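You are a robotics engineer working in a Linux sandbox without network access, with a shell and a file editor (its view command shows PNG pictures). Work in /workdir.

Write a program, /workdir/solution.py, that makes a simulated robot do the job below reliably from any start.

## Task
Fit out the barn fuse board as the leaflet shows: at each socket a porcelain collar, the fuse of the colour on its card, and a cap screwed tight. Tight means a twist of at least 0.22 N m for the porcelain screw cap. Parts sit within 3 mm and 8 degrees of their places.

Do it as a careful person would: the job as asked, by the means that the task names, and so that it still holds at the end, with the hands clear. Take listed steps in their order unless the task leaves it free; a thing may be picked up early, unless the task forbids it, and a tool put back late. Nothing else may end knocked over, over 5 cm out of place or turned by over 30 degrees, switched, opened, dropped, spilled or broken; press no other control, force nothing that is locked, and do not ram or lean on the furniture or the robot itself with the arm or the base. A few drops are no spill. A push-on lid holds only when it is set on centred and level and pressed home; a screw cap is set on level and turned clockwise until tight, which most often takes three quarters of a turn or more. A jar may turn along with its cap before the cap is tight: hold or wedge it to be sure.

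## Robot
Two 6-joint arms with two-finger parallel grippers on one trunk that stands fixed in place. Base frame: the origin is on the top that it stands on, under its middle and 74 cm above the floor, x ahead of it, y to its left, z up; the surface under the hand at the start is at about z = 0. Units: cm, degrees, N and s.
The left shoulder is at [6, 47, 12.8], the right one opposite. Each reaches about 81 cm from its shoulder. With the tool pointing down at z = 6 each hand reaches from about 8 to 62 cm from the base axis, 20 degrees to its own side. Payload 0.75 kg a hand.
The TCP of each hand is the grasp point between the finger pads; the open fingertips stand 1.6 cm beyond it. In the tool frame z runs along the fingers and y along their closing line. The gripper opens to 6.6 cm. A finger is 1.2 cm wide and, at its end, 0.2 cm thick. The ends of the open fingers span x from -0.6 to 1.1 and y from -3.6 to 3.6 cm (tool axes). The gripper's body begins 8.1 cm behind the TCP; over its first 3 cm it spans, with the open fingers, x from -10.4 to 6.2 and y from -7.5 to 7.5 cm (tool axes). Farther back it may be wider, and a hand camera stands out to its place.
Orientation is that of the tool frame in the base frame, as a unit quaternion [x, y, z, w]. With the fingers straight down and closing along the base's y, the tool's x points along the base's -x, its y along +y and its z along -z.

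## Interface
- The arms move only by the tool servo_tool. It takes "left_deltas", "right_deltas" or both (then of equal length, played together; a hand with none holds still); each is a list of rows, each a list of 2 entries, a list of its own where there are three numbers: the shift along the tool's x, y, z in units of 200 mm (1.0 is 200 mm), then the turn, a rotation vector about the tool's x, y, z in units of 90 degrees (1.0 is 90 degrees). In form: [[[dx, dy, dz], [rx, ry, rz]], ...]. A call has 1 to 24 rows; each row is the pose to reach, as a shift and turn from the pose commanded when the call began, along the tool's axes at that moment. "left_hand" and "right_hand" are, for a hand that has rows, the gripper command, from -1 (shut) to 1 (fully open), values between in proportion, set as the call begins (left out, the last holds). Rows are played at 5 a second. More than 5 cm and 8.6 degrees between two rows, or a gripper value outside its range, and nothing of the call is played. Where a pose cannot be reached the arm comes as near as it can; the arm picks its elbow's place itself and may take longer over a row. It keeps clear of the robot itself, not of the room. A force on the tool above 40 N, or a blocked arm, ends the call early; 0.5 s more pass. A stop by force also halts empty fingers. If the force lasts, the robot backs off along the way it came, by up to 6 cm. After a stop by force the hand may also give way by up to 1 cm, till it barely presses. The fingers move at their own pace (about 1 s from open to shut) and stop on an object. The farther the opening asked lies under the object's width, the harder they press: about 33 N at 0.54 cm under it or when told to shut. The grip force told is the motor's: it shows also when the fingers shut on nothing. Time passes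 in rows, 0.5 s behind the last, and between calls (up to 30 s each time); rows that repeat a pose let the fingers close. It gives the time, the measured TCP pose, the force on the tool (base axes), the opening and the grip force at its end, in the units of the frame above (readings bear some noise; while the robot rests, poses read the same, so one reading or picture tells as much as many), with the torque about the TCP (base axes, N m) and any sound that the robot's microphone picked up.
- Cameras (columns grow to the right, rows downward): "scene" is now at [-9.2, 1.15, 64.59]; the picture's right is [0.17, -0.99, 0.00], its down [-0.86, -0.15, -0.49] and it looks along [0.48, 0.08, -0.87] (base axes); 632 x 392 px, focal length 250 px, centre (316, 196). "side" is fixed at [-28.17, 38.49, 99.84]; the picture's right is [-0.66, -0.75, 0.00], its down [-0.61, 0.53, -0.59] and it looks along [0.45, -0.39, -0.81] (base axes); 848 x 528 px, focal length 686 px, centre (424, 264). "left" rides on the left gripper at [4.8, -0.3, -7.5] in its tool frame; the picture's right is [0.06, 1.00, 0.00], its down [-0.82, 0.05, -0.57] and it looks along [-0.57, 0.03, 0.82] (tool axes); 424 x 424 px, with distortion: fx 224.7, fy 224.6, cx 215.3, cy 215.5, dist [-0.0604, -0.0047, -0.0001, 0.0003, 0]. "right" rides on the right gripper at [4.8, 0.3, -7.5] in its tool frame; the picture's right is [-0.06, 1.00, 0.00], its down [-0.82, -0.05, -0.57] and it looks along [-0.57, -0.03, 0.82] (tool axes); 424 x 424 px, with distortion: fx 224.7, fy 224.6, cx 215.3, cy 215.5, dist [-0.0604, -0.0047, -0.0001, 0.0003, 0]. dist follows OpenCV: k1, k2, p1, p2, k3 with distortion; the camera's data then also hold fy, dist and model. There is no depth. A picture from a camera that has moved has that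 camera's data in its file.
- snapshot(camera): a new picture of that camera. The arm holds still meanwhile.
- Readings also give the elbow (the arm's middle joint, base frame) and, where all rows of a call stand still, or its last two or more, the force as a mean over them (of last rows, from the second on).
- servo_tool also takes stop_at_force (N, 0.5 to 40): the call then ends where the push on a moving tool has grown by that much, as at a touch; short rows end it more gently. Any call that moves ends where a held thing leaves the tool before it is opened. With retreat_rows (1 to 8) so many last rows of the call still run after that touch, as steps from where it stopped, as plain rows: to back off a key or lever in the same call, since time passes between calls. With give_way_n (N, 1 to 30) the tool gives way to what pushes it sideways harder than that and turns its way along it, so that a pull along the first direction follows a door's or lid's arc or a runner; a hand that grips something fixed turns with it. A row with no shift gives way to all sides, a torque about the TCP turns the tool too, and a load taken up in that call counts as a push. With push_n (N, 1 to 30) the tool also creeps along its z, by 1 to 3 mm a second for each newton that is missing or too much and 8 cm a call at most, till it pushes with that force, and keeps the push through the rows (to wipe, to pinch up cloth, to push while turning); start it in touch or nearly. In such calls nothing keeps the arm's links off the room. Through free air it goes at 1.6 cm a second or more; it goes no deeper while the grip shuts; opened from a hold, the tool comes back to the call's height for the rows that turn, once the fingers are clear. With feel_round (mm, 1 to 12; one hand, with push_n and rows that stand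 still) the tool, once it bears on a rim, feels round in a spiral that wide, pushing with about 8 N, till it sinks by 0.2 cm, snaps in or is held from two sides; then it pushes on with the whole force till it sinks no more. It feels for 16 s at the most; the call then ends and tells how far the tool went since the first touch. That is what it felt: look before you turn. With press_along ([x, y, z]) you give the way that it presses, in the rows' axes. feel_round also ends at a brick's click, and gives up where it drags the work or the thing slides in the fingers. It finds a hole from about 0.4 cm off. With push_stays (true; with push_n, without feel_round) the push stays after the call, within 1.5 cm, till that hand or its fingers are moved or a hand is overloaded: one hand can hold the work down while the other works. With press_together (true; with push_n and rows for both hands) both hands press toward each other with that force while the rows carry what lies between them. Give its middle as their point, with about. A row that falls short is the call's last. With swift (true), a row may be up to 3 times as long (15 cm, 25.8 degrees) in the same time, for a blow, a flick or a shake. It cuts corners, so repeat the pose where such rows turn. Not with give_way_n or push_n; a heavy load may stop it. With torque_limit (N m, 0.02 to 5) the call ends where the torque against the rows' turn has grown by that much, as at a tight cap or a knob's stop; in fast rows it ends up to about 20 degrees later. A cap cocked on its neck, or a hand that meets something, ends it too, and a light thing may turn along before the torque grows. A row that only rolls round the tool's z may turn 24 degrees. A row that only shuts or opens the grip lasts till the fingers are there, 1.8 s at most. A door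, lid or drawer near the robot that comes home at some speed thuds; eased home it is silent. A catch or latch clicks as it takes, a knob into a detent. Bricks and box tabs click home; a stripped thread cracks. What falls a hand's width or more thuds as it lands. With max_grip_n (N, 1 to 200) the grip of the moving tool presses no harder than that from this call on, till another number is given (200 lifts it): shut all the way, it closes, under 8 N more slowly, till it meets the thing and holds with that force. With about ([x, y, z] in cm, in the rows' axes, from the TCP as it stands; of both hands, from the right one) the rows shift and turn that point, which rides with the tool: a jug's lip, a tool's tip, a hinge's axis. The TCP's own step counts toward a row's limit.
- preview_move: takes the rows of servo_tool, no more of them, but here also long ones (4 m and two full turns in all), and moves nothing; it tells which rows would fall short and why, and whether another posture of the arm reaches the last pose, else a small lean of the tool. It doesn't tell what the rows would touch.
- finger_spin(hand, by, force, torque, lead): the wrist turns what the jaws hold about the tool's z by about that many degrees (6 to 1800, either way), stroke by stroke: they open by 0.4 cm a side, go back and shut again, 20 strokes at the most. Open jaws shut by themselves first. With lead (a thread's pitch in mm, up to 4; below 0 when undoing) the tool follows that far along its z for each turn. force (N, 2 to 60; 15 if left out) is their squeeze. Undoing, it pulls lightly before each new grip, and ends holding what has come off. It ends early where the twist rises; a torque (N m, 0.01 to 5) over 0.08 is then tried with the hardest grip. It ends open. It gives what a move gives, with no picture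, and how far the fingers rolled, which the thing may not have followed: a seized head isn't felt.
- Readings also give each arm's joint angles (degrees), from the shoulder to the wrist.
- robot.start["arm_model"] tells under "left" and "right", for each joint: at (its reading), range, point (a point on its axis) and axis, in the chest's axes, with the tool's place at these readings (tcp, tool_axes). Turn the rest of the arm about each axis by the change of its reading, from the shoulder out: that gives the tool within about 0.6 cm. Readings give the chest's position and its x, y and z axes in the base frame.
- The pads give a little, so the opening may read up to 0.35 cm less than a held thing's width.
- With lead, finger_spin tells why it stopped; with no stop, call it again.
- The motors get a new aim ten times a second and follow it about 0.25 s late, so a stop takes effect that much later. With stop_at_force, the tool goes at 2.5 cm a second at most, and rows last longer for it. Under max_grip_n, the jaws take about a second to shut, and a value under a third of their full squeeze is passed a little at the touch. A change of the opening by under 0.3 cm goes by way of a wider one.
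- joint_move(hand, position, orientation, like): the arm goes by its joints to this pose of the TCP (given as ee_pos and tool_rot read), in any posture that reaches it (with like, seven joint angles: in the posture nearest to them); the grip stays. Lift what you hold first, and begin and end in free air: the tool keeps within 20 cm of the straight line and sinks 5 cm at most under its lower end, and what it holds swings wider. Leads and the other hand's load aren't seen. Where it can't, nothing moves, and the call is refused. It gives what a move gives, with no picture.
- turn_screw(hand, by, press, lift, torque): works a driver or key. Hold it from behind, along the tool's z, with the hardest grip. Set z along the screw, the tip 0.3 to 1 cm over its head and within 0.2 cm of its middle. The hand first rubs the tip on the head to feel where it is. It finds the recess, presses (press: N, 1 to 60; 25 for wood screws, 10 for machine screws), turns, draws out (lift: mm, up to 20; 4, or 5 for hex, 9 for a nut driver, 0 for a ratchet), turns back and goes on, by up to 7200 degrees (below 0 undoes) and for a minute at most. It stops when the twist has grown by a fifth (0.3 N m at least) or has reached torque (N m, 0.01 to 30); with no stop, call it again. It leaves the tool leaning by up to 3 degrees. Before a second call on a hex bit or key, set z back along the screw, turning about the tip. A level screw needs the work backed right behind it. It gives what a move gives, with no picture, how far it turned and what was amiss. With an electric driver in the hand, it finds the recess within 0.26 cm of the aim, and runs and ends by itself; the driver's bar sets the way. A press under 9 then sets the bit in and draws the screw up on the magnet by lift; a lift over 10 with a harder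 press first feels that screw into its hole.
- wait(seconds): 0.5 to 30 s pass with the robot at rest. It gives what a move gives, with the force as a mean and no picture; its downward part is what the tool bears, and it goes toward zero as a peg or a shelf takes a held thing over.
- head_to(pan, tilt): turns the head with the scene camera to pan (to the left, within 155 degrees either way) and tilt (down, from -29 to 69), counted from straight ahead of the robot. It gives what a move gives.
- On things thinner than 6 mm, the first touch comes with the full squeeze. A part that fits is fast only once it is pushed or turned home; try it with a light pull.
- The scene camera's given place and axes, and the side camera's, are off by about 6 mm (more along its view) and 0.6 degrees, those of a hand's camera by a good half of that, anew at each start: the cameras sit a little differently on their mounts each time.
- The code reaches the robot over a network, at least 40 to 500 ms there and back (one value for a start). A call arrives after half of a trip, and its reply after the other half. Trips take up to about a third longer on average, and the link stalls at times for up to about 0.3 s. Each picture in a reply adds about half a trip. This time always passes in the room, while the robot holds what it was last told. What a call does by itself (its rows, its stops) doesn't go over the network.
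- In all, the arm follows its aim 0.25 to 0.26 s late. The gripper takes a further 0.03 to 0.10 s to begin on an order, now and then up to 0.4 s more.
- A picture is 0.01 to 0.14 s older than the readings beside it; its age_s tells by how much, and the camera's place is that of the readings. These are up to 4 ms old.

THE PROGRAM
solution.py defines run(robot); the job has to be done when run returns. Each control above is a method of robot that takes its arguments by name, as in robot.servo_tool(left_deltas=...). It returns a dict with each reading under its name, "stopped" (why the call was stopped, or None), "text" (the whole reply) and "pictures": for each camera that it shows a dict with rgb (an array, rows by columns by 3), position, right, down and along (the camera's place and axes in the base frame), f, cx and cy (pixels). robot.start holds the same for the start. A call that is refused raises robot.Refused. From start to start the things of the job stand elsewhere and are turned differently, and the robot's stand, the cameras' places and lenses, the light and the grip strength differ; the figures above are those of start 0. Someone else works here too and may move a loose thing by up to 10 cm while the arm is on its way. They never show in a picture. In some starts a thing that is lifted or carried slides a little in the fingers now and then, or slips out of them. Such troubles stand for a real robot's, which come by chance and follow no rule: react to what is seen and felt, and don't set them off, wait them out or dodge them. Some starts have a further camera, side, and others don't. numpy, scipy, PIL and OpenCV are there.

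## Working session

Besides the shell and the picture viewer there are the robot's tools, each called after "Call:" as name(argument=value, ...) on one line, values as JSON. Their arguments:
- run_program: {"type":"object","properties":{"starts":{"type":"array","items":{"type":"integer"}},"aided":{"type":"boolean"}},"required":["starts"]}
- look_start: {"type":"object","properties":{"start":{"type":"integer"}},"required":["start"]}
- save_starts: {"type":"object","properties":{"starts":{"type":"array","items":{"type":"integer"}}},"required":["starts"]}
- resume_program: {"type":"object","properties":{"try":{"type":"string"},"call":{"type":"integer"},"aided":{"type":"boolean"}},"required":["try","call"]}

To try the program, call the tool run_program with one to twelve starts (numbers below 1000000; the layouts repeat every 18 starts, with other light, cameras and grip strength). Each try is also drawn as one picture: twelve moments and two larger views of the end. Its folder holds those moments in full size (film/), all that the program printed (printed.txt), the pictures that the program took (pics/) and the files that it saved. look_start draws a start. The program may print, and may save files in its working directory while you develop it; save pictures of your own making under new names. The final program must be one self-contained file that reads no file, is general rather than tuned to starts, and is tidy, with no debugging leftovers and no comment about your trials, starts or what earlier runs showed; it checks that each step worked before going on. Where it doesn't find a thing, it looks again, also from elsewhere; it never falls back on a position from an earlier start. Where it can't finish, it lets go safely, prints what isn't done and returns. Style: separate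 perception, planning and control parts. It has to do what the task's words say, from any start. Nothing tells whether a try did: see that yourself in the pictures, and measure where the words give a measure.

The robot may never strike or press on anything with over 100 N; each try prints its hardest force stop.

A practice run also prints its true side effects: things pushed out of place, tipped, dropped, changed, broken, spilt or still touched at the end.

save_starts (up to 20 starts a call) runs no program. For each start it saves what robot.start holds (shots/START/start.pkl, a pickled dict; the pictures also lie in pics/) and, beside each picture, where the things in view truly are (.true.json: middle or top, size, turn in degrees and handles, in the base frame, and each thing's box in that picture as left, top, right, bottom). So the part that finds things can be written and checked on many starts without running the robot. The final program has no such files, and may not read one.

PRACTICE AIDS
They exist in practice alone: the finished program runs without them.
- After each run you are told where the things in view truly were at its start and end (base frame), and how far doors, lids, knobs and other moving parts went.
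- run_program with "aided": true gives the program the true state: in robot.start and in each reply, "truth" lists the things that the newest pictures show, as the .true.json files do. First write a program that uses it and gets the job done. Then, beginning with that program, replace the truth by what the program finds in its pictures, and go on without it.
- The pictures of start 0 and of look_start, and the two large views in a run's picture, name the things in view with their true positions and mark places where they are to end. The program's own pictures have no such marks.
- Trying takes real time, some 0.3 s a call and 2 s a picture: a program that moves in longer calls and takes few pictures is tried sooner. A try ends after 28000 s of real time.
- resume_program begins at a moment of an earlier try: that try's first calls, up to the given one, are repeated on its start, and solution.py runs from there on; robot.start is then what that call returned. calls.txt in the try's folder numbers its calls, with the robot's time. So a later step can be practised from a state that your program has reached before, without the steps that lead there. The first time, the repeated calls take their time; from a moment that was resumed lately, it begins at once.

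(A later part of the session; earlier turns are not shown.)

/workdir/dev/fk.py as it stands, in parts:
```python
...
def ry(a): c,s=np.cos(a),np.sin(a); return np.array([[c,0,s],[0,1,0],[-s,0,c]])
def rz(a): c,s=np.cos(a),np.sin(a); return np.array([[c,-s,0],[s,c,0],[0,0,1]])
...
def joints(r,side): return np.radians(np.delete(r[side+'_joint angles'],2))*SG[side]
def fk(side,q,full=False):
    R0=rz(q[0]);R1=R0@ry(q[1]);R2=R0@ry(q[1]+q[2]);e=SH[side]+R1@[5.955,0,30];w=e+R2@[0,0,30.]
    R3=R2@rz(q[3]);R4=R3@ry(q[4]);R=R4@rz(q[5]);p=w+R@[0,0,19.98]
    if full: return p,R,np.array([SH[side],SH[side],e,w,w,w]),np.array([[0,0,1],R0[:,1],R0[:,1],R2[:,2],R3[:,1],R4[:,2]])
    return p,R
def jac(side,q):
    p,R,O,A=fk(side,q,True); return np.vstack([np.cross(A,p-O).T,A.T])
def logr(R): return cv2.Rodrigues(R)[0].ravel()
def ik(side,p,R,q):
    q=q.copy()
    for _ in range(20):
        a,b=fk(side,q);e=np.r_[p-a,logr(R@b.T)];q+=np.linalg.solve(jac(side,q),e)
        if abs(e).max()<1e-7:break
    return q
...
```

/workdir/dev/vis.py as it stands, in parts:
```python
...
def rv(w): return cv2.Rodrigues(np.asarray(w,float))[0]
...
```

```bash
cd /workdir; cat > dev/jl.py <<'EOF'
import sys; sys.path.insert(0,'/workdir/dev')
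from fk import *
import time
def down(yaw=0,pitch=0): return rz(np.radians(yaw))@ry(np.radians(180-pitch))
def readq(r,side):
    q0=joints(r,side);q=q0.copy();p=np.array(r[side+'_ee_pos']);R=Rot.from_quat(r[side+'_tool_rot']).as_matrix();el=np.array(r[side+'_elbow'])
    for _ in range(2):
        a,b,O,A=fk(side,q,True);J=jac(side,q);Je=np.zeros((3,6));Je[:,:2]=np.cross(A[:2],O[2]-O[:2]).T
        M=np.vstack([J[:3]/0.01,J[3:]/6e-4,Je/0.015,np.eye(6)/6e-4]);e=np.r_[(p-a)/0.01,logr(R@b.T)/6e-4,(el-O[2])/0.015,(q0-q)/6e-4]
        q+=np.linalg.lstsq(M,e,rcond=None)[0]
    return q
LOG=[]
class JArm:
    def __init__(s,robot,side):
        s.r=robot;s.side=side;s.last=robot.start;s.q=readq(s.last,side);s.qc=s.q.copy()
    def rows(s,Q):
        p0,R0=fk(s.side,s.qc);out=[]
        for q in Q:
            p,R=fk(s.side,q);out.append([list(R0.T@(p-p0)/20),list(logr(R0.T@R)/(np.pi/2))])
        return out
    def play(s,Q,tag='',**kw):
        s.last=s.r.servo_tool(**{s.side+'_deltas':s.rows(Q)},**kw);s.qc=Q[-1].copy();s.q=readq(s.last,s.side)
        LOG.append(dict(tag=tag,side=s.side,Q=np.array(Q),q=s.q,r={k:v for k,v in s.last.items() if k!='truth'}))
    def go(s,p,R,tag='',**kw):
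        p0,R0=fk(s.side,s.qc);w=logr(R@R0.T);p=np.array(p,float);n=int(max(1,np.ceil(np.linalg.norm(p-p0)/2.5),np.ceil(np.degrees(np.linalg.norm(w))/7)))
        Q=[];q=s.qc
        for k in range(1,n+1): q=ik(s.side,p0+(p-p0)*k/n,rv(w*k/n)@R0,q);Q.append(q)
        for k in range(0,n,24): s.play(Q[k:k+24],tag,**kw)
    def wait(s,t):
        s.last=s.r.wait(seconds=t);s.q=readq(s.last,s.side);LOG.append(dict(tag='wait',side=s.side,Q=np.array([s.qc]),q=s.q,r={k:v for k,v in s.last.items() if k!='truth'}))
    def snap(s,cam=None): LOG[-1].setdefault('pics',{}).update(s.r.snapshot(camera=cam or s.side)['pictures'])
def dump(robot): pickle.dump((dict(robot.start),LOG),open('log.pkl','wb'))
EOF
cat > solution.py <<'EOF'
import sys; sys.path.insert(0,'/workdir/dev')
from jl import *
def run(robot):
    a=JArm(robot,'right')
    st=np.radians([0.1,0.3,0.25,0.15,0.15,0.15])
    for p in ([30,-4,13],[22,-25,12]):
        a.go(p,down(0),'go');q0=a.qc.copy()
        a.wait(1);a.wait(3);a.wait(6)
        for k in list(range(1,11))+list(range(9,-5,-1)): a.play([q0+st*k],'stair')
        a.wait(2);a.wait(4)
        for k in (8,0,8,0): a.play([q0+st*k],'step'); a.wait(1)
        for k in (8,-8):
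            a.play([q0+st*k],'step')
            a.play([q0+st*x*np.sign(k) for x in (-6,-6,5,5,-4,-4,3,3,-2,-2,1,0)],'dither')
    dump(robot)
EOF
```

```text
(no output)
```

Call:
run_program(starts=[0,1,2,3,4,5,6,7,8,9,10,11])

```text
start 0: the program crashed; ended at 46 s after 31 calls; force stops 0; side effects: none; picture: runs/005_start0/film.png
truly, at the start (base frame, cm): porcelain collar middle [22.1, 27.5, 0.6], turned 155.0 degrees; green fuse cartridge middle [29.3, 35.2, 2.5], turned -118.0 degrees; porcelain collar middle [29.4, 48.4, 0.6], turned -122.0 degrees; blue fuse cartridge middle [6.2, 15.4, 2.5], turned 2.0 degrees; porcelain collar middle [34.4, 25.3, 0.6], turned -100.0 degrees; red fuse cartridge middle [29.2, -13.0, 2.5], turned 155.0 degrees; porcelain collar middle [47.6, 31.0, 0.6], turned 138.0 degrees; yellow fuse cartridge middle [12.7, -1.3, 2.5], turned -42.0 degrees; porcelain screw cap middle [16.3, -18.1, 1.7], turned -143.0 degrees; porcelain screw cap middle [8.7, -26.5, 1.7], turned -92.0 degrees; porcelain screw cap middle [24.0, -20.0, 1.7], turned 73.0 degrees; porcelain screw cap middle [16.6, -34.0, 1.7], turned 83.0 degrees; fuse block middle [11.5, 18.0, 1.1], turned -90.0 degrees
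truly, at the end (base frame, cm): porcelain collar middle [22.1, 27.5, 0.6], turned 155.0 degrees; green fuse cartridge middle [29.3, 35.2, 2.5], turned -118.0 degrees; porcelain collar middle [29.4, 48.4, 0.6], turned -122.0 degrees; blue fuse cartridge middle [6.2, 15.4, 2.5], turned 2.0 degrees; porcelain collar middle [34.4, 25.3, 0.6], turned -100.0 degrees; red fuse cartridge middle [29.2, -13.0, 2.5], turned 155.0 degrees; porcelain collar middle [47.6, 31.0, 0.6], turned 138.0 degrees; yellow fuse cartridge middle [12.7, -1.3, 2.5], turned -42.0 degrees; porcelain screw cap middle [16.3, -18.1, 1.7], turned -143.0 degrees; porcelain screw cap middle [8.7, -26.5, 1.7], turned -92.0 degrees; porcelain screw cap middle [24.0, -20.0, 1.7], turned 73.0 degrees; porcelain screw cap middle [16.6, -34.0, 1.7], turned 83.0 degrees; fuse board leaflet middle [49.5, -1.6, 13.3], turned -80.0 degrees; fuse block middle [11.5, 18.0, 1.1], turned -90.0 degrees
Traceback (most recent call last):
  File "solution.py", line 11, in run
    for k in (8,0,8,0): a.play([q0+st*k],'step'); a.wait(1)
                        ~~~~~~^^^^^^^^^^^^^^^^^^
  File "/workdir/dev/jl.py", line 22, in play
    s.last=s.r.servo_tool(**{s.side+'_deltas':s.rows(Q)},**kw);s.qc=Q[-1].copy();s.q=readq(s.last,s.side)
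           ~~~~~~~~~~~~~~^^^^^^^^^^^^^^^^^^^^^^^^^^^^^^^^^^^^^
Refused: row 1 steps farther than a row can; nothing moved

start 1: the program crashed; ended at 48 s after 31 calls; force stops 0; side effects: none; picture: runs/005_start1/film.png
truly, at the start (base frame, cm): porcelain collar middle [34.8, 22.5, 0.6], turned 89.0 degrees; green fuse cartridge middle [46.2, -17.7, 2.5], turned 149.0 degrees; porcelain collar middle [45.5, 28.0, 0.6], turned 123.0 degrees; blue fuse cartridge middle [14.9, 13.8, 2.5], turned -47.0 degrees; porcelain collar middle [51.2, 9.8, 0.6], turned 145.0 degrees; red fuse cartridge middle [52.8, -7.1, 2.5], turned -143.0 degrees; porcelain collar middle [59.7, 38.1, 0.6], turned 62.0 degrees; yellow fuse cartridge middle [21.4, -4.4, 2.5], turned 124.0 degrees; porcelain screw cap middle [17.3, -17.2, 1.7], turned 44.0 degrees; porcelain screw cap middle [24.0, -23.7, 1.7], turned -45.0 degrees; porcelain screw cap middle [35.7, -24.8, 1.7], turned 26.0 degrees; porcelain screw cap middle [30.7, -39.1, 1.7], turned 23.0 degrees; fuse block middle [26.5, 13.0, 1.1], turned -90.0 degrees; fuse board leaflet middle [68.3, 6.0, 13.3], turned -88.0 degrees
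truly, at the end (base frame, cm): porcelain collar middle [34.8, 22.5, 0.6], turned 89.0 degrees; green fuse cartridge middle [46.2, -17.7, 2.5], turned 149.0 degrees; porcelain collar middle [45.5, 28.0, 0.6], turned 123.0 degrees; blue fuse cartridge middle [14.9, 13.8, 2.5], turned -47.0 degrees; porcelain collar middle [51.2, 9.8, 0.6], turned 145.0 degrees; red fuse cartridge middle [52.8, -7.1, 2.5], turned -143.0 degrees; porcelain collar middle [59.7, 38.1, 0.6], turned 62.0 degrees; yellow fuse cartridge middle [21.4, -4.4, 2.5], turned 124.0 degrees; porcelain screw cap middle [17.3, -17.2, 1.7], turned 44.0 degrees; porcelain screw cap middle [24.0, -23.7, 1.7], turned -45.0 degrees; porcelain screw cap middle [35.7, -24.8, 1.7], turned 26.0 degrees; porcelain screw cap middle [30.7, -39.1, 1.7], turned 23.0 degrees; fuse block middle [26.5, 13.0, 1.1], turned -90.0 degrees; fuse board leaflet middle [68.3, 6.0, 13.3], turned -88.0 degrees
Traceback (most recent call last):
  File "solution.py", line 11, in run
    for k in (8,0,8,0): a.play([q0+st*k],'step'); a.wait(1)
                        ~~~~~~^^^^^^^^^^^^^^^^^^
  File "/workdir/dev/jl.py", line 22, in play
    s.last=s.r.servo_tool(**{s.side+'_deltas':s.rows(Q)},**kw);s.qc=Q[-1].copy();s.q=readq(s.last,s.side)
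           ~~~~~~~~~~~~~~^^^^^^^^^^^^^^^^^^^^^^^^^^^^^^^^^^^^^
Refused: row 1 steps farther than a row can; nothing moved

start 2: the program crashed; ended at 52 s after 31 calls; force stops 0; side effects: none; picture: runs/005_start2/film.png
truly, at the start (base frame, cm): porcelain collar middle [37.2, 28.3, 0.6], turned -66.0 degrees; green fuse cartridge middle [27.0, 31.5, 2.5], turned 170.0 degrees; porcelain collar middle [33.9, 43.2, 0.6], turned 72.0 degrees; blue fuse cartridge middle [10.5, 22.2, 2.5], turned -27.0 degrees; porcelain collar middle [47.2, 31.8, 0.6], turned -77.0 degrees; red fuse cartridge middle [16.4, -4.1, 2.5], turned 148.0 degrees; porcelain collar middle [42.2, 42.7, 0.6], turned 58.0 degrees; yellow fuse cartridge middle [23.7, 0.2, 2.5], turned -174.0 degrees; porcelain screw cap middle [8.4, -3.2, 1.7], turned 107.0 degrees; porcelain screw cap middle [27.6, -34.8, 1.7], turned -55.0 degrees; porcelain screw cap middle [26.2, -15.6, 1.7], turned 60.0 degrees; porcelain screw cap middle [35.9, -28.2, 1.7], turned -177.0 degrees; fuse block middle [21.5, 18.0, 1.1], turned -90.0 degrees
truly, at the end (base frame, cm): porcelain collar middle [37.2, 28.3, 0.6], turned -66.0 degrees; green fuse cartridge middle [27.0, 31.5, 2.5], turned 170.0 degrees; porcelain collar middle [33.9, 43.2, 0.6], turned 72.0 degrees; blue fuse cartridge middle [10.5, 22.2, 2.5], turned -27.0 degrees; porcelain collar middle [47.2, 31.8, 0.6], turned -77.0 degrees; red fuse cartridge middle [16.4, -4.1, 2.5], turned 148.0 degrees; porcelain collar middle [42.2, 42.7, 0.6], turned 58.0 degrees; yellow fuse cartridge middle [23.7, 0.2, 2.5], turned -174.0 degrees; porcelain screw cap middle [8.4, -3.2, 1.7], turned 107.0 degrees; porcelain screw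 cap middle [27.6, -34.8, 1.7], turned -55.0 degrees; porcelain screw cap middle [26.2, -15.6, 1.7], turned 60.0 degrees; porcelain screw cap middle [35.9, -28.2, 1.7], turned -177.0 degrees; fuse block middle [21.5, 18.0, 1.1], turned -90.0 degrees; fuse board leaflet middle [63.0, -1.8, 13.3], turned -77.0 degrees
Traceback (most recent call last):
  File "solution.py", line 11, in run
    for k in (8,0,8,0): a.play([q0+st*k],'step'); a.wait(1)
                        ~~~~~~^^^^^^^^^^^^^^^^^^
  File "/workdir/dev/jl.py", line 22, in play
    s.last=s.r.servo_tool(**{s.side+'_deltas':s.rows(Q)},**kw);s.qc=Q[-1].copy();s.q=readq(s.last,s.side)
           ~~~~~~~~~~~~~~^^^^^^^^^^^^^^^^^^^^^^^^^^^^^^^^^^^^^
Refused: row 1 steps farther than a row can; nothing moved

start 3: the program crashed; ended at 40 s after 31 calls; force stops 0; side effects: none; picture: runs/005_start3/film.png
truly, at the start (base frame, cm): porcelain collar middle [31.5, 34.6, 0.6], turned 92.0 degrees; green fuse cartridge middle [23.0, 0.8, 2.5], turned 6.0 degrees; porcelain collar middle [25.5, 49.9, 0.6], turned 102.0 degrees; blue fuse cartridge middle [48.3, 13.4, 2.5], turned -148.0 degrees; porcelain collar middle [48.3, 21.9, 0.6], turned -19.0 degrees; red fuse cartridge middle [10.7, 5.2, 2.5], turned 119.0 degrees; porcelain collar middle [43.8, 31.5, 0.6], turned -35.0 degrees; yellow fuse cartridge middle [20.8, 40.2, 2.5], turned 163.0 degrees; porcelain screw cap middle [15.6, -9.3, 1.7], turned -117.0 degrees; porcelain screw cap middle [33.6, -24.0, 1.7], turned -59.0 degrees; porcelain screw cap middle [47.9, -17.9, 1.7], turned 89.0 degrees; porcelain screw cap middle [28.5, -32.6, 1.7], turned -43.0 degrees; fuse block middle [21.5, 18.0, 1.1], turned -90.0 degrees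; fuse board leaflet middle [65.0, 3.2, 13.3], turned -97.0 degrees
truly, at the end (base frame, cm): porcelain collar middle [31.5, 34.6, 0.6], turned 92.0 degrees; green fuse cartridge middle [23.0, 0.8, 2.5], turned 6.0 degrees; porcelain collar middle [25.5, 49.9, 0.6], turned 102.0 degrees; blue fuse cartridge middle [48.3, 13.4, 2.5], turned -148.0 degrees; porcelain collar middle [48.3, 21.9, 0.6], turned -19.0 degrees; red fuse cartridge middle [10.7, 5.2, 2.5], turned 119.0 degrees; porcelain collar middle [43.8, 31.5, 0.6], turned -35.0 degrees; yellow fuse cartridge middle [20.8, 40.2, 2.5], turned 163.0 degrees; porcelain screw cap middle [15.6, -9.3, 1.7], turned -117.0 degrees; porcelain screw cap middle [33.6, -24.0, 1.7], turned -59.0 degrees; porcelain screw cap middle [47.9, -17.9, 1.7], turned 89.0 degrees; porcelain screw cap middle [28.5, -32.6, 1.7], turned -43.0 degrees; fuse block middle [21.5, 18.0, 1.1], turned -90.0 degrees; fuse board leaflet middle [65.0, 3.2, 13.3], turned -97.0 degrees
Traceback (most recent call last):
  File "solution.py", line 11, in run
    for k in (8,0,8,0): a.play([q0+st*k],'step'); a.wait(1)
                        ~~~~~~^^^^^^^^^^^^^^^^^^
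  File "/workdir/dev/jl.py", line 22, in play
    s.last=s.r.servo_tool(**{s.side+'_deltas':s.rows(Q)},**kw);s.qc=Q[-1].copy();s.q=readq(s.last,s.side)
           ~~~~~~~~~~~~~~^^^^^^^^^^^^^^^^^^^^^^^^^^^^^^^^^^^^^
Refused: row 1 steps farther than a row can; nothing moved

start 4: the program crashed; ended at 44 s after 31 calls; force stops 0; side effects: none; picture: runs/005_start4/film.png
truly, at the start (base frame, cm): porcelain collar middle [18.8, 31.7, 0.6], turned 132.0 degrees; green fuse cartridge middle [2.2, -20.9, 2.5], turned -3.0 degrees; porcelain collar middle [25.4, 43.2, 0.6], turned 129.0 degrees; blue fuse cartridge middle [31.9, -0.4, 2.5], turned -76.0 degrees; porcelain collar middle [30.5, 23.5, 0.6], turned 98.0 degrees; red fuse cartridge middle [-1.7, 19.6, 2.5], turned 136.0 degrees; porcelain collar middle [28.3, 32.7, 0.6], turned -70.0 degrees; yellow fuse cartridge middle [41.0, 30.1, 2.5], turned 119.0 degrees; porcelain screw cap middle [12.4, -13.7, 1.7], turned -115.0 degrees; porcelain screw cap middle [7.7, -27.3, 1.7], turned 3.0 degrees; porcelain screw cap middle [20.1, -19.4, 1.7], turned 68.0 degrees; porcelain screw cap middle [31.0, -27.0, 1.7], turned 15.0 degrees; fuse board leaflet middle [48.4, 1.0, 13.3], turned -97.0 degrees; fuse block middle [11.5, 13.0, 1.1], turned -90.0 degrees
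truly, at the end (base frame, cm): porcelain collar middle [18.8, 31.7, 0.6], turned 132.0 degrees; green fuse cartridge middle [2.2, -20.9, 2.5], turned -3.0 degrees; porcelain collar middle [25.4, 43.2, 0.6], turned 129.0 degrees; blue fuse cartridge middle [31.9, -0.4, 2.5], turned -76.0 degrees; porcelain collar middle [30.5, 23.5, 0.6], turned 98.0 degrees; red fuse cartridge middle [-1.7, 19.6, 2.5], turned 136.0 degrees; porcelain collar middle [28.3, 32.7, 0.6], turned -70.0 degrees; yellow fuse cartridge middle [41.0, 30.1, 2.5], turned 119.0 degrees; porcelain screw cap middle [12.4, -13.7, 1.7], turned -115.0 degrees; porcelain screw cap middle [7.7, -27.3, 1.7], turned 3.0 degrees; porcelain screw cap middle [20.1, -19.4, 1.7], turned 68.0 degrees; porcelain screw cap middle [31.0, -27.0, 1.7], turned 15.0 degrees; fuse board leaflet middle [48.4, 1.0, 13.3], turned -97.0 degrees; fuse block middle [11.5, 13.0, 1.1], turned -90.0 degrees
Traceback (most recent call last):
  File "solution.py", line 11, in run
    for k in (8,0,8,0): a.play([q0+st*k],'step'); a.wait(1)
                        ~~~~~~^^^^^^^^^^^^^^^^^^
  File "/workdir/dev/jl.py", line 22, in play
    s.last=s.r.servo_tool(**{s.side+'_deltas':s.rows(Q)},**kw);s.qc=Q[-1].copy();s.q=readq(s.last,s.side)
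           ~~~~~~~~~~~~~~^^^^^^^^^^^^^^^^^^^^^^^^^^^^^^^^^^^^^
Refused: row 1 steps farther than a row can; nothing moved

start 5: the program crashed; ended at 45 s after 31 calls; force stops 0; side effects: none; picture: runs/005_start5/film.png
truly, at the start (base frame, cm): porcelain collar middle [24.9, 22.4, 0.6], turned -173.0 degrees; green fuse cartridge middle [33.8, 18.3, 2.5], turned 60.0 degrees; porcelain collar middle [28.5, 30.2, 0.6], turned 92.0 degrees; blue fuse cartridge middle [29.8, 36.0, 2.5], turned 67.0 degrees; porcelain collar middle [46.6, 25.7, 0.6], turned -153.0 degrees; red fuse cartridge middle [20.0, 30.1, 2.5], turned -161.0 degrees; porcelain collar middle [37.3, 34.3, 0.6], turned 27.0 degrees; yellow fuse cartridge middle [6.5, 5.9, 2.5], turned 31.0 degrees; porcelain screw cap middle [9.4, -17.3, 1.7], turned -46.0 degrees; porcelain screw cap middle [26.9, -32.0, 1.7], turned -169.0 degrees; porcelain screw cap middle [29.6, -25.5, 1.7], turned 93.0 degrees; porcelain screw cap middle [24.8, -41.7, 1.7], turned -59.0 degrees; fuse block middle [16.5, 13.0, 1.1], turned -90.0 degrees; fuse board leaflet middle [51.1, -2.8, 13.3], turned -98.0 degrees
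truly, at the end (base frame, cm): porcelain collar middle [24.9, 22.4, 0.6], turned -173.0 degrees; green fuse cartridge middle [33.8, 18.3, 2.5], turned 60.0 degrees; porcelain collar middle [28.5, 30.2, 0.6], turned 92.0 degrees; blue fuse cartridge middle [29.8, 36.0, 2.5], turned 67.0 degrees; porcelain collar middle [46.6, 25.7, 0.6], turned -153.0 degrees; red fuse cartridge middle [20.0, 30.1, 2.5], turned -161.0 degrees; porcelain collar middle [37.3, 34.3, 0.6], turned 27.0 degrees; yellow fuse cartridge middle [6.5, 5.9, 2.5], turned 31.0 degrees; porcelain screw cap middle [9.4, -17.3, 1.7], turned -46.0 degrees; porcelain screw cap middle [26.9, -32.0, 1.7], turned -169.0 degrees; porcelain screw cap middle [29.6, -25.5, 1.7], turned 93.0 degrees; porcelain screw cap middle [24.8, -41.7, 1.7], turned -59.0 degrees; fuse board leaflet middle [51.1, -2.8, 13.3], turned -98.0 degrees; fuse block middle [16.5, 13.0, 1.1], turned -90.0 degrees
Traceback (most recent call last):
  File "solution.py", line 11, in run
    for k in (8,0,8,0): a.play([q0+st*k],'step'); a.wait(1)
                        ~~~~~~^^^^^^^^^^^^^^^^^^
  File "/workdir/dev/jl.py", line 22, in play
    s.last=s.r.servo_tool(**{s.side+'_deltas':s.rows(Q)},**kw);s.qc=Q[-1].copy();s.q=readq(s.last,s.side)
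           ~~~~~~~~~~~~~~^^^^^^^^^^^^^^^^^^^^^^^^^^^^^^^^^^^^^
Refused: row 1 steps farther than a row can; nothing moved

start 6: the program crashed; ended at 49 s after 31 calls; force stops 0; side effects: none; picture: runs/005_start6/film.png
truly, at the start (base frame, cm): porcelain collar middle [39.6, 17.2, 0.6], turned 123.0 degrees; green fuse cartridge middle [54.7, 7.7, 2.5], turned -101.0 degrees; porcelain collar middle [36.4, 24.8, 0.6], turned 84.0 degrees; blue fuse cartridge middle [28.0, 28.0, 2.5], turned 35.0 degrees; porcelain collar middle [52.9, 18.3, 0.6], turned -135.0 degrees; red fuse cartridge middle [24.2, -6.5, 2.5], turned -25.0 degrees; porcelain collar middle [40.4, 32.5, 0.6], turned -155.0 degrees; yellow fuse cartridge middle [50.5, -10.9, 2.5], turned 53.0 degrees; porcelain screw cap middle [21.8, -34.4, 1.7], turned 91.0 degrees; porcelain screw cap middle [37.7, -33.8, 1.7], turned 177.0 degrees; porcelain screw cap middle [29.5, -23.8, 1.7], turned 65.0 degrees; porcelain screw cap middle [28.2, -32.1, 1.7], turned -159.0 degrees; fuse block middle [26.5, 8.0, 1.1], turned -90.0 degrees; fuse board leaflet middle [69.5, -11.8, 13.3], turned -96.0 degrees
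truly, at the end (base frame, cm): porcelain collar middle [39.6, 17.2, 0.6], turned 123.0 degrees; green fuse cartridge middle [54.7, 7.7, 2.5], turned -101.0 degrees; porcelain collar middle [36.4, 24.8, 0.6], turned 84.0 degrees; blue fuse cartridge middle [28.0, 28.0, 2.5], turned 35.0 degrees; porcelain collar middle [52.9, 18.3, 0.6], turned -135.0 degrees; red fuse cartridge middle [24.2, -6.5, 2.5], turned -25.0 degrees; porcelain collar middle [40.4, 32.5, 0.6], turned -155.0 degrees; yellow fuse cartridge middle [50.5, -10.9, 2.5], turned 53.0 degrees; porcelain screw cap middle [21.8, -34.4, 1.7], turned 91.0 degrees; porcelain screw cap middle [37.7, -33.8, 1.7], turned 177.0 degrees; porcelain screw cap middle [29.5, -23.8, 1.7], turned 65.0 degrees; porcelain screw cap middle [28.2, -32.1, 1.7], turned -159.0 degrees; fuse block middle [26.5, 8.0, 1.1], turned -90.0 degrees; fuse board leaflet middle [69.5, -11.8, 13.3], turned -96.0 degrees
Traceback (most recent call last):
  File "solution.py", line 11, in run
    for k in (8,0,8,0): a.play([q0+st*k],'step'); a.wait(1)
                        ~~~~~~^^^^^^^^^^^^^^^^^^
  File "/workdir/dev/jl.py", line 22, in play
    s.last=s.r.servo_tool(**{s.side+'_deltas':s.rows(Q)},**kw);s.qc=Q[-1].copy();s.q=readq(s.last,s.side)
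           ~~~~~~~~~~~~~~^^^^^^^^^^^^^^^^^^^^^^^^^^^^^^^^^^^^^
Refused: row 1 steps farther than a row can; nothing moved

start 7: the program crashed; ended at 42 s after 31 calls; force stops 0; side effects: none; picture: runs/005_start7/film.png
truly, at the start (base frame, cm): porcelain collar middle [30.8, 34.1, 0.6], turned -50.0 degrees; green fuse cartridge middle [43.4, -13.6, 2.5], turned 37.0 degrees; porcelain collar middle [39.1, 38.1, 0.6], turned -57.0 degrees; blue fuse cartridge middle [14.9, 18.2, 2.5], turned -48.0 degrees; porcelain collar middle [39.6, 28.5, 0.6], turned 124.0 degrees; red fuse cartridge middle [27.5, -22.5, 2.5], turned 101.0 degrees; porcelain collar middle [56.1, 37.4, 0.6], turned -109.0 degrees; yellow fuse cartridge middle [20.0, 11.8, 2.5], turned -114.0 degrees; porcelain screw cap middle [17.7, -6.4, 1.7], turned 172.0 degrees; porcelain screw cap middle [17.4, -17.5, 1.7], turned 116.0 degrees; porcelain screw cap middle [46.3, -19.8, 1.7], turned 128.0 degrees; porcelain screw cap middle [24.2, -34.3, 1.7], turned 105.0 degrees; fuse block middle [26.5, 18.0, 1.1], turned -90.0 degrees
truly, at the end (base frame, cm): porcelain collar middle [30.8, 34.1, 0.6], turned -50.0 degrees; green fuse cartridge middle [43.4, -13.6, 2.5], turned 37.0 degrees; porcelain collar middle [39.1, 38.1, 0.6], turned -57.0 degrees; blue fuse cartridge middle [14.9, 18.2, 2.5], turned -48.0 degrees; porcelain collar middle [39.6, 28.5, 0.6], turned 124.0 degrees; red fuse cartridge middle [27.5, -22.5, 2.5], turned 101.0 degrees; porcelain collar middle [56.1, 37.4, 0.6], turned -109.0 degrees; yellow fuse cartridge middle [20.0, 11.8, 2.5], turned -114.0 degrees; porcelain screw cap middle [17.7, -6.4, 1.7], turned 172.0 degrees;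 porcelain screw cap middle [17.4, -17.5, 1.7], turned 116.0 degrees; porcelain screw cap middle [46.3, -19.8, 1.7], turned 128.0 degrees; porcelain screw cap middle [24.2, -34.3, 1.7], turned 105.0 degrees; fuse block middle [26.5, 18.0, 1.1], turned -90.0 degrees; fuse board leaflet middle [64.9, 6.8, 13.3], turned -81.0 degrees
Traceback (most recent call last):
  File "solution.py", line 11, in run
    for k in (8,0,8,0): a.play([q0+st*k],'step'); a.wait(1)
                        ~~~~~~^^^^^^^^^^^^^^^^^^
  File "/workdir/dev/jl.py", line 22, in play
    s.last=s.r.servo_tool(**{s.side+'_deltas':s.rows(Q)},**kw);s.qc=Q[-1].copy();s.q=readq(s.last,s.side)
           ~~~~~~~~~~~~~~^^^^^^^^^^^^^^^^^^^^^^^^^^^^^^^^^^^^^
Refused: row 1 steps farther than a row can; nothing moved

start 8: the program crashed; ended at 42 s after 31 calls; force stops 0; side effects: none; picture: runs/005_start8/film.png
truly, at the start (base frame, cm): porcelain collar middle [27.7, 26.7, 0.6], turned -108.0 degrees; green fuse cartridge middle [13.0, 28.5, 2.5], turned 12.0 degrees; porcelain collar middle [35.1, 38.7, 0.6], turned -94.0 degrees; blue fuse cartridge middle [21.3, 11.4, 2.5], turned 21.0 degrees; porcelain collar middle [43.3, 22.5, 0.6], turned -9.0 degrees; red fuse cartridge middle [1.2, 17.3, 2.5], turned 33.0 degrees; porcelain collar middle [45.5, 32.1, 0.6], turned 156.0 degrees; yellow fuse cartridge middle [17.0, -11.5, 2.5], turned -59.0 degrees; porcelain screw cap middle [3.6, -9.7, 1.7], turned 119.0 degrees; porcelain screw cap middle [11.3, -27.1, 1.7], turned -135.0 degrees; porcelain screw cap middle [38.6, -22.6, 1.7], turned -137.0 degrees; porcelain screw cap middle [21.3, -24.7, 1.7], turned 97.0 degrees; fuse block middle [16.5, 13.0, 1.1], turned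 -90.0 degrees; fuse board leaflet middle [58.4, -12.4, 13.3], turned -101.0 degrees
truly, at the end (base frame, cm): porcelain collar middle [27.7, 26.7, 0.6], turned -108.0 degrees; green fuse cartridge middle [13.0, 28.5, 2.5], turned 12.0 degrees; porcelain collar middle [35.1, 38.7, 0.6], turned -94.0 degrees; blue fuse cartridge middle [21.3, 11.4, 2.5], turned 21.0 degrees; porcelain collar middle [43.3, 22.5, 0.6], turned -9.0 degrees; red fuse cartridge middle [1.2, 17.3, 2.5], turned 33.0 degrees; porcelain collar middle [45.5, 32.1, 0.6], turned 156.0 degrees; yellow fuse cartridge middle [17.0, -11.5, 2.5], turned -59.0 degrees; porcelain screw cap middle [3.6, -9.7, 1.7], turned 119.0 degrees; porcelain screw cap middle [11.3, -27.1, 1.7], turned -135.0 degrees; porcelain screw cap middle [38.6, -22.6, 1.7], turned -137.0 degrees; porcelain screw cap middle [21.3, -24.7, 1.7], turned 97.0 degrees; fuse block middle [16.5, 13.0, 1.1], turned -90.0 degrees; fuse board leaflet middle [58.4, -12.4, 13.3], turned -101.0 degrees
Traceback (most recent call last):
  File "solution.py", line 11, in run
    for k in (8,0,8,0): a.play([q0+st*k],'step'); a.wait(1)
                        ~~~~~~^^^^^^^^^^^^^^^^^^
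  File "/workdir/dev/jl.py", line 22, in play
    s.last=s.r.servo_tool(**{s.side+'_deltas':s.rows(Q)},**kw);s.qc=Q[-1].copy();s.q=readq(s.last,s.side)
           ~~~~~~~~~~~~~~^^^^^^^^^^^^^^^^^^^^^^^^^^^^^^^^^^^^^
Refused: row 1 steps farther than a row can; nothing moved

start 9: the program crashed; ended at 41 s after 31 calls; force stops 0; side effects: none; picture: runs/005_start9/film.png
truly, at the start (base frame, cm): porcelain collar middle [19.4, 31.6, 0.6], turned 33.0 degrees; green fuse cartridge middle [4.4, 19.5, 2.5], turned -104.0 degrees; porcelain collar middle [21.5, 41.0, 0.6], turned -46.0 degrees; blue fuse cartridge middle [22.3, 21.2, 2.5], turned -106.0 degrees; porcelain collar middle [39.2, 24.5, 0.6], turned -27.0 degrees; red fuse cartridge middle [10.9, -8.6, 2.5], turned 59.0 degrees; porcelain collar middle [30.8, 31.1, 0.6], turned -104.0 degrees; yellow fuse cartridge middle [13.9, -14.7, 2.5], turned 105.0 degrees; porcelain screw cap middle [16.1, -20.0, 1.7], turned 2.0 degrees; porcelain screw cap middle [8.2, -31.6, 1.7], turned 131.0 degrees; porcelain screw cap middle [24.4, -23.7, 1.7], turned 91.0 degrees; porcelain screw cap middle [26.2, -35.3, 1.7], turned -98.0 degrees; fuse board leaflet middle [48.8, -10.4, 13.3], turned -74.0 degrees; fuse block middle [11.5, 13.0, 1.1], turned -90.0 degrees
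truly, at the end (base frame, cm): porcelain collar middle [19.4, 31.6, 0.6], turned 33.0 degrees; green fuse cartridge middle [4.4, 19.5, 2.5], turned -104.0 degrees; porcelain collar middle [21.5, 41.0, 0.6], turned -46.0 degrees; blue fuse cartridge middle [22.3, 21.2, 2.5], turned -106.0 degrees; porcelain collar middle [39.2, 24.5, 0.6], turned -27.0 degrees; red fuse cartridge middle [10.9, -8.6, 2.5], turned 59.0 degrees; porcelain collar middle [30.8, 31.1, 0.6], turned -104.0 degrees; yellow fuse cartridge middle [13.9, -14.7, 2.5], turned 105.0 degrees; porcelain screw cap middle [16.1, -20.0, 1.7], turned 2.0 degrees; porcelain screw cap middle [8.2, -31.6, 1.7], turned 131.0 degrees; porcelain screw cap middle [24.4, -23.7, 1.7], turned 91.0 degrees; porcelain screw cap middle [26.2, -35.3, 1.7], turned -98.0 degrees; fuse board leaflet middle [48.8, -10.4, 13.3], turned -74.0 degrees; fuse block middle [11.5, 13.0, 1.1], turned -90.0 degrees
Traceback (most recent call last):
  File "solution.py", line 11, in run
    for k in (8,0,8,0): a.play([q0+st*k],'step'); a.wait(1)
                        ~~~~~~^^^^^^^^^^^^^^^^^^
  File "/workdir/dev/jl.py", line 22, in play
    s.last=s.r.servo_tool(**{s.side+'_deltas':s.rows(Q)},**kw);s.qc=Q[-1].copy();s.q=readq(s.last,s.side)
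           ~~~~~~~~~~~~~~^^^^^^^^^^^^^^^^^^^^^^^^^^^^^^^^^^^^^
Refused: row 1 steps farther than a row can; nothing moved

start 10: the program crashed; ended at 46 s after 31 calls; force stops 0; side effects: none; picture: runs/005_start10/film.png
truly, at the start (base frame, cm): porcelain collar middle [25.1, 34.1, 0.6], turned 87.0 degrees; green fuse cartridge middle [16.5, -0.9, 2.5], turned 28.0 degrees; porcelain collar middle [7.5, 33.6, 0.6], turned -173.0 degrees; blue fuse cartridge middle [35.3, 39.7, 2.5], turned 22.0 degrees; porcelain collar middle [41.8, 20.6, 0.6], turned -112.0 degrees; red fuse cartridge middle [12.7, -9.2, 2.5], turned -170.0 degrees; porcelain collar middle [22.0, 45.1, 0.6], turned 174.0 degrees; yellow fuse cartridge middle [0.8, 28.4, 2.5], turned 152.0 degrees; porcelain screw cap middle [6.4, -7.1, 1.7], turned -61.0 degrees; porcelain screw cap middle [7.9, -26.2, 1.7], turned -31.0 degrees; porcelain screw cap middle [21.5, -15.4, 1.7], turned -172.0 degrees; porcelain screw cap middle [36.1, -25.3, 1.7], turned -87.0 degrees; fuse block middle [16.5, 18.0, 1.1], turned -90.0 degrees
truly, at the end (base frame, cm): porcelain collar middle [25.1, 34.1, 0.6], turned 87.0 degrees; green fuse cartridge middle [16.5, -0.9, 2.5], turned 28.0 degrees; porcelain collar middle [7.5, 33.6, 0.6], turned -173.0 degrees; blue fuse cartridge middle [35.3, 39.7, 2.5], turned 22.0 degrees; porcelain collar middle [41.8, 20.6, 0.6], turned -112.0 degrees; red fuse cartridge middle [12.7, -9.2, 2.5], turned -170.0 degrees; porcelain collar middle [22.0, 45.1, 0.6], turned 174.0 degrees; yellow fuse cartridge middle [0.8, 28.4, 2.5], turned 152.0 degrees; porcelain screw cap middle [6.4, -7.1, 1.7], turned -61.0 degrees; porcelain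 screw cap middle [7.9, -26.2, 1.7], turned -31.0 degrees; porcelain screw cap middle [21.5, -15.4, 1.7], turned -172.0 degrees; porcelain screw cap middle [36.1, -25.3, 1.7], turned -87.0 degrees; fuse board leaflet middle [58.9, -0.7, 13.3], turned -98.0 degrees; fuse block middle [16.5, 18.0, 1.1], turned -90.0 degrees
Traceback (most recent call last):
  File "solution.py", line 11, in run
    for k in (8,0,8,0): a.play([q0+st*k],'step'); a.wait(1)
                        ~~~~~~^^^^^^^^^^^^^^^^^^
  File "/workdir/dev/jl.py", line 22, in play
    s.last=s.r.servo_tool(**{s.side+'_deltas':s.rows(Q)},**kw);s.qc=Q[-1].copy();s.q=readq(s.last,s.side)
           ~~~~~~~~~~~~~~^^^^^^^^^^^^^^^^^^^^^^^^^^^^^^^^^^^^^
Refused: row 1 steps farther than a row can; nothing moved

start 11: the program crashed; ended at 43 s after 31 calls; force stops 0; side effects: none; picture: runs/005_start11/film.png
truly, at the start (base frame, cm): porcelain collar middle [35.4, 20.5, 0.6], turned -128.0 degrees; green fuse cartridge middle [19.7, 22.4, 2.5], turned 58.0 degrees; porcelain collar middle [21.1, 41.4, 0.6], turned 15.0 degrees; blue fuse cartridge middle [46.7, 14.3, 2.5], turned 173.0 degrees; porcelain collar middle [51.3, 28.6, 0.6], turned -36.0 degrees; red fuse cartridge middle [35.3, -28.1, 2.5], turned -4.0 degrees; porcelain collar middle [45.1, 37.1, 0.6], turned -135.0 degrees; yellow fuse cartridge middle [31.9, 33.0, 2.5], turned -151.0 degrees; porcelain screw cap middle [25.6, -19.5, 1.7], turned -100.0 degrees; porcelain screw cap middle [25.4, -27.3, 1.7], turned 26.0 degrees; porcelain screw cap middle [27.5, -13.9, 1.7], turned 10.0 degrees; porcelain screw cap middle [40.7, -34.5, 1.7], turned -53.0 degrees; fuse block middle [26.5, 13.0, 1.1], turned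 -90.0 degrees; fuse board leaflet middle [63.8, -4.0, 13.3], turned -89.0 degrees
truly, at the end (base frame, cm): porcelain collar middle [35.4, 20.5, 0.6], turned -128.0 degrees; green fuse cartridge middle [19.7, 22.4, 2.5], turned 58.0 degrees; porcelain collar middle [21.1, 41.4, 0.6], turned 15.0 degrees; blue fuse cartridge middle [46.7, 14.3, 2.5], turned 173.0 degrees; porcelain collar middle [51.3, 28.6, 0.6], turned -36.0 degrees; red fuse cartridge middle [35.3, -28.1, 2.5], turned -4.0 degrees; porcelain collar middle [45.1, 37.1, 0.6], turned -135.0 degrees; yellow fuse cartridge middle [31.9, 33.0, 2.5], turned -151.0 degrees; porcelain screw cap middle [25.6, -19.5, 1.7], turned -100.0 degrees; porcelain screw cap middle [25.4, -27.3, 1.7], turned 26.0 degrees; porcelain screw cap middle [27.5, -13.9, 1.7], turned 10.0 degrees; porcelain screw cap middle [40.7, -34.5, 1.7], turned -53.0 degrees; fuse block middle [26.5, 13.0, 1.1], turned -90.0 degrees; fuse board leaflet middle [63.8, -4.0, 13.3], turned -89.0 degrees
Traceback (most recent call last):
  File "solution.py", line 11, in run
    for k in (8,0,8,0): a.play([q0+st*k],'step'); a.wait(1)
                        ~~~~~~^^^^^^^^^^^^^^^^^^
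  File "/workdir/dev/jl.py", line 22, in play
    s.last=s.r.servo_tool(**{s.side+'_deltas':s.rows(Q)},**kw);s.qc=Q[-1].copy();s.q=readq(s.last,s.side)
           ~~~~~~~~~~~~~~^^^^^^^^^^^^^^^^^^^^^^^^^^^^^^^^^^^^^
Refused: row 1 steps farther than a row can; nothing moved
```

```bash
cd /workdir; ls -la --time-style=full-iso runs/005*/log.pkl runs/005*/solution.py | awk '{print $7,$9}'; python3 -c "import matplotlib; print(matplotlib.__version__)"
```

```text
17:46:12.018997594 runs/005_start0/solution.py
17:46:37.026262394 runs/005_start1/solution.py
17:47:03.301023525 runs/005_start10/solution.py
17:46:11.791992425 runs/005_start11/solution.py
17:46:36.787878528 runs/005_start2/solution.py
17:46:11.171702309 runs/005_start3/solution.py
17:47:03.144914329 runs/005_start4/solution.py
17:46:36.347872317 runs/005_start5/solution.py
17:46:38.170080656 runs/005_start6/solution.py
17:47:02.221236208 runs/005_start7/solution.py
17:46:12.181103630 runs/005_start8/solution.py
17:47:03.352358474 runs/005_start9/solution.pyls: cannot access 'runs/005*/log.pkl': No such file or directory
Traceback (most recent call last):
  File "<string>", line 1, in <module>
    import matplotlib; print(matplotlib.__version__)
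    ^^^^^^^^^^^^^^^^^
ModuleNotFoundError: No module named 'matplotlib'
```

```bash
cd /workdir; cat > solution.py <<'EOF'
import sys; sys.path.insert(0,'/workdir/dev')
from jl import *
def run(robot):
    a=JArm(robot,'right')
    st=np.radians([0.1,0.3,-0.25,0.15,0.15,0.15])
    for p in ([27,-7,16],[22,-25,16]):
        a.go(p,down(0),'go');q0=a.qc.copy()
        a.wait(1);a.wait(3);a.wait(6)
        for k in list(range(1,11))+list(range(9,-5,-1)): a.play([q0+st*k],'stair')
        a.wait(2);a.wait(4)
        for k in (8,0,8,0): a.play([q0+st*k],'step'); a.wait(1)
        for k in (7,-7):
            a.play([q0+st*k],'step')
            a.play([q0+st*x*np.sign(k) for x in (-5,-5,4.5,4.5,-4,-4,3,3,-2,-2,1,0)],'dither')
    dump(robot)
EOF
```

```text
(no output)
```

Call:
run_program(starts=[0,1,2], aided=true)

```text
start 0: the program ran to its end; ended at 125 s after 84 calls; force stops 0; side effects: none; picture: runs/006_start0/film.png
truly, at the start (base frame, cm): porcelain collar middle [22.1, 27.5, 0.6], turned 155.0 degrees; green fuse cartridge middle [29.3, 35.2, 2.5], turned -118.0 degrees; porcelain collar middle [29.4, 48.4, 0.6], turned -122.0 degrees; blue fuse cartridge middle [6.2, 15.4, 2.5], turned 2.0 degrees; porcelain collar middle [34.4, 25.3, 0.6], turned -100.0 degrees; red fuse cartridge middle [29.2, -13.0, 2.5], turned 155.0 degrees; porcelain collar middle [47.6, 31.0, 0.6], turned 138.0 degrees; yellow fuse cartridge middle [12.7, -1.3, 2.5], turned -42.0 degrees; porcelain screw cap middle [16.3, -18.1, 1.7], turned -143.0 degrees; porcelain screw cap middle [8.7, -26.5, 1.7], turned -92.0 degrees; porcelain screw cap middle [24.0, -20.0, 1.7], turned 73.0 degrees; porcelain screw cap middle [16.6, -34.0, 1.7], turned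 83.0 degrees; fuse block middle [11.5, 18.0, 1.1], turned -90.0 degrees
truly, at the end (base frame, cm): porcelain collar middle [22.1, 27.5, 0.6], turned 155.0 degrees; green fuse cartridge middle [29.3, 35.2, 2.5], turned -118.0 degrees; porcelain collar middle [29.4, 48.4, 0.6], turned -122.0 degrees; blue fuse cartridge middle [6.2, 15.4, 2.5], turned 2.0 degrees; porcelain collar middle [34.4, 25.3, 0.6], turned -100.0 degrees; red fuse cartridge middle [29.2, -13.0, 2.5], turned 155.0 degrees; porcelain collar middle [47.6, 31.0, 0.6], turned 138.0 degrees; yellow fuse cartridge middle [12.7, -1.3, 2.5], turned -42.0 degrees; porcelain screw cap middle [16.3, -18.1, 1.7], turned -143.0 degrees; porcelain screw cap middle [8.7, -26.5, 1.7], turned -92.0 degrees; porcelain screw cap middle [24.0, -20.0, 1.7], turned 73.0 degrees; porcelain screw cap middle [16.6, -34.0, 1.7], turned 83.0 degrees; fuse board leaflet middle [49.5, -1.6, 13.3], turned -80.0 degrees; fuse block middle [11.5, 18.0, 1.1], turned -90.0 degrees

start 1: the program ran to its end; ended at 137 s after 84 calls; force stops 0; side effects: none; picture: runs/006_start1/film.png
truly, at the start (base frame, cm): porcelain collar middle [34.8, 22.5, 0.6], turned 89.0 degrees; green fuse cartridge middle [46.2, -17.7, 2.5], turned 149.0 degrees; porcelain collar middle [45.5, 28.0, 0.6], turned 123.0 degrees; blue fuse cartridge middle [14.9, 13.8, 2.5], turned -47.0 degrees; porcelain collar middle [51.2, 9.8, 0.6], turned 145.0 degrees; red fuse cartridge middle [52.8, -7.1, 2.5], turned -143.0 degrees; porcelain collar middle [59.7, 38.1, 0.6], turned 62.0 degrees; yellow fuse cartridge middle [21.4, -4.4, 2.5], turned 124.0 degrees; porcelain screw cap middle [17.3, -17.2, 1.7], turned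 44.0 degrees; porcelain screw cap middle [24.0, -23.7, 1.7], turned -45.0 degrees; porcelain screw cap middle [35.7, -24.8, 1.7], turned 26.0 degrees; porcelain screw cap middle [30.7, -39.1, 1.7], turned 23.0 degrees; fuse block middle [26.5, 13.0, 1.1], turned -90.0 degrees; fuse board leaflet middle [68.3, 6.0, 13.3], turned -88.0 degrees
truly, at the end (base frame, cm): porcelain collar middle [34.8, 22.5, 0.6], turned 89.0 degrees; green fuse cartridge middle [46.2, -17.7, 2.5], turned 149.0 degrees; porcelain collar middle [45.5, 28.0, 0.6], turned 123.0 degrees; blue fuse cartridge middle [14.9, 13.8, 2.5], turned -47.0 degrees; porcelain collar middle [51.2, 9.8, 0.6], turned 145.0 degrees; red fuse cartridge middle [52.8, -7.1, 2.5], turned -143.0 degrees; porcelain collar middle [59.7, 38.1, 0.6], turned 62.0 degrees; yellow fuse cartridge middle [21.4, -4.4, 2.5], turned 124.0 degrees; porcelain screw cap middle [17.3, -17.2, 1.7], turned 44.0 degrees; porcelain screw cap middle [24.0, -23.7, 1.7], turned -45.0 degrees; porcelain screw cap middle [35.7, -24.8, 1.7], turned 26.0 degrees; porcelain screw cap middle [30.7, -39.1, 1.7], turned 23.0 degrees; fuse block middle [26.5, 13.0, 1.1], turned -90.0 degrees; fuse board leaflet middle [68.3, 6.0, 13.3], turned -88.0 degrees

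start 2: the program ran to its end; ended at 142 s after 84 calls; force stops 0; side effects: none; picture: runs/006_start2/film.png
truly, at the start (base frame, cm): porcelain collar middle [37.2, 28.3, 0.6], turned -66.0 degrees; green fuse cartridge middle [27.0, 31.5, 2.5], turned 170.0 degrees; porcelain collar middle [33.9, 43.2, 0.6], turned 72.0 degrees; blue fuse cartridge middle [10.5, 22.2, 2.5], turned -27.0 degrees; porcelain collar middle [47.2, 31.8, 0.6], turned -77.0 degrees; red fuse cartridge middle [16.4, -4.1, 2.5], turned 148.0 degrees; porcelain collar middle [42.2, 42.7, 0.6], turned 58.0 degrees; yellow fuse cartridge middle [23.7, 0.2, 2.5], turned -174.0 degrees; porcelain screw cap middle [8.4, -3.2, 1.7], turned 107.0 degrees; porcelain screw cap middle [27.6, -34.8, 1.7], turned -55.0 degrees; porcelain screw cap middle [26.2, -15.6, 1.7], turned 60.0 degrees; porcelain screw cap middle [35.9, -28.2, 1.7], turned -177.0 degrees; fuse block middle [21.5, 18.0, 1.1], turned -90.0 degrees
truly, at the end (base frame, cm): porcelain collar middle [37.2, 28.3, 0.6], turned -66.0 degrees; green fuse cartridge middle [27.0, 31.5, 2.5], turned 170.0 degrees; porcelain collar middle [33.9, 43.2, 0.6], turned 72.0 degrees; blue fuse cartridge middle [10.5, 22.2, 2.5], turned -27.0 degrees; porcelain collar middle [47.2, 31.8, 0.6], turned -77.0 degrees; red fuse cartridge middle [16.4, -4.1, 2.5], turned 148.0 degrees; porcelain collar middle [42.2, 42.7, 0.6], turned 58.0 degrees; yellow fuse cartridge middle [23.7, 0.2, 2.5], turned -174.0 degrees; porcelain screw cap middle [8.4, -3.2, 1.7], turned 107.0 degrees; porcelain screw cap middle [27.6, -34.8, 1.7], turned -55.0 degrees; porcelain screw cap middle [26.2, -15.6, 1.7], turned 60.0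 degrees; porcelain screw cap middle [35.9, -28.2, 1.7], turned -177.0 degrees; fuse block middle [21.5, 18.0, 1.1], turned -90.0 degrees
```

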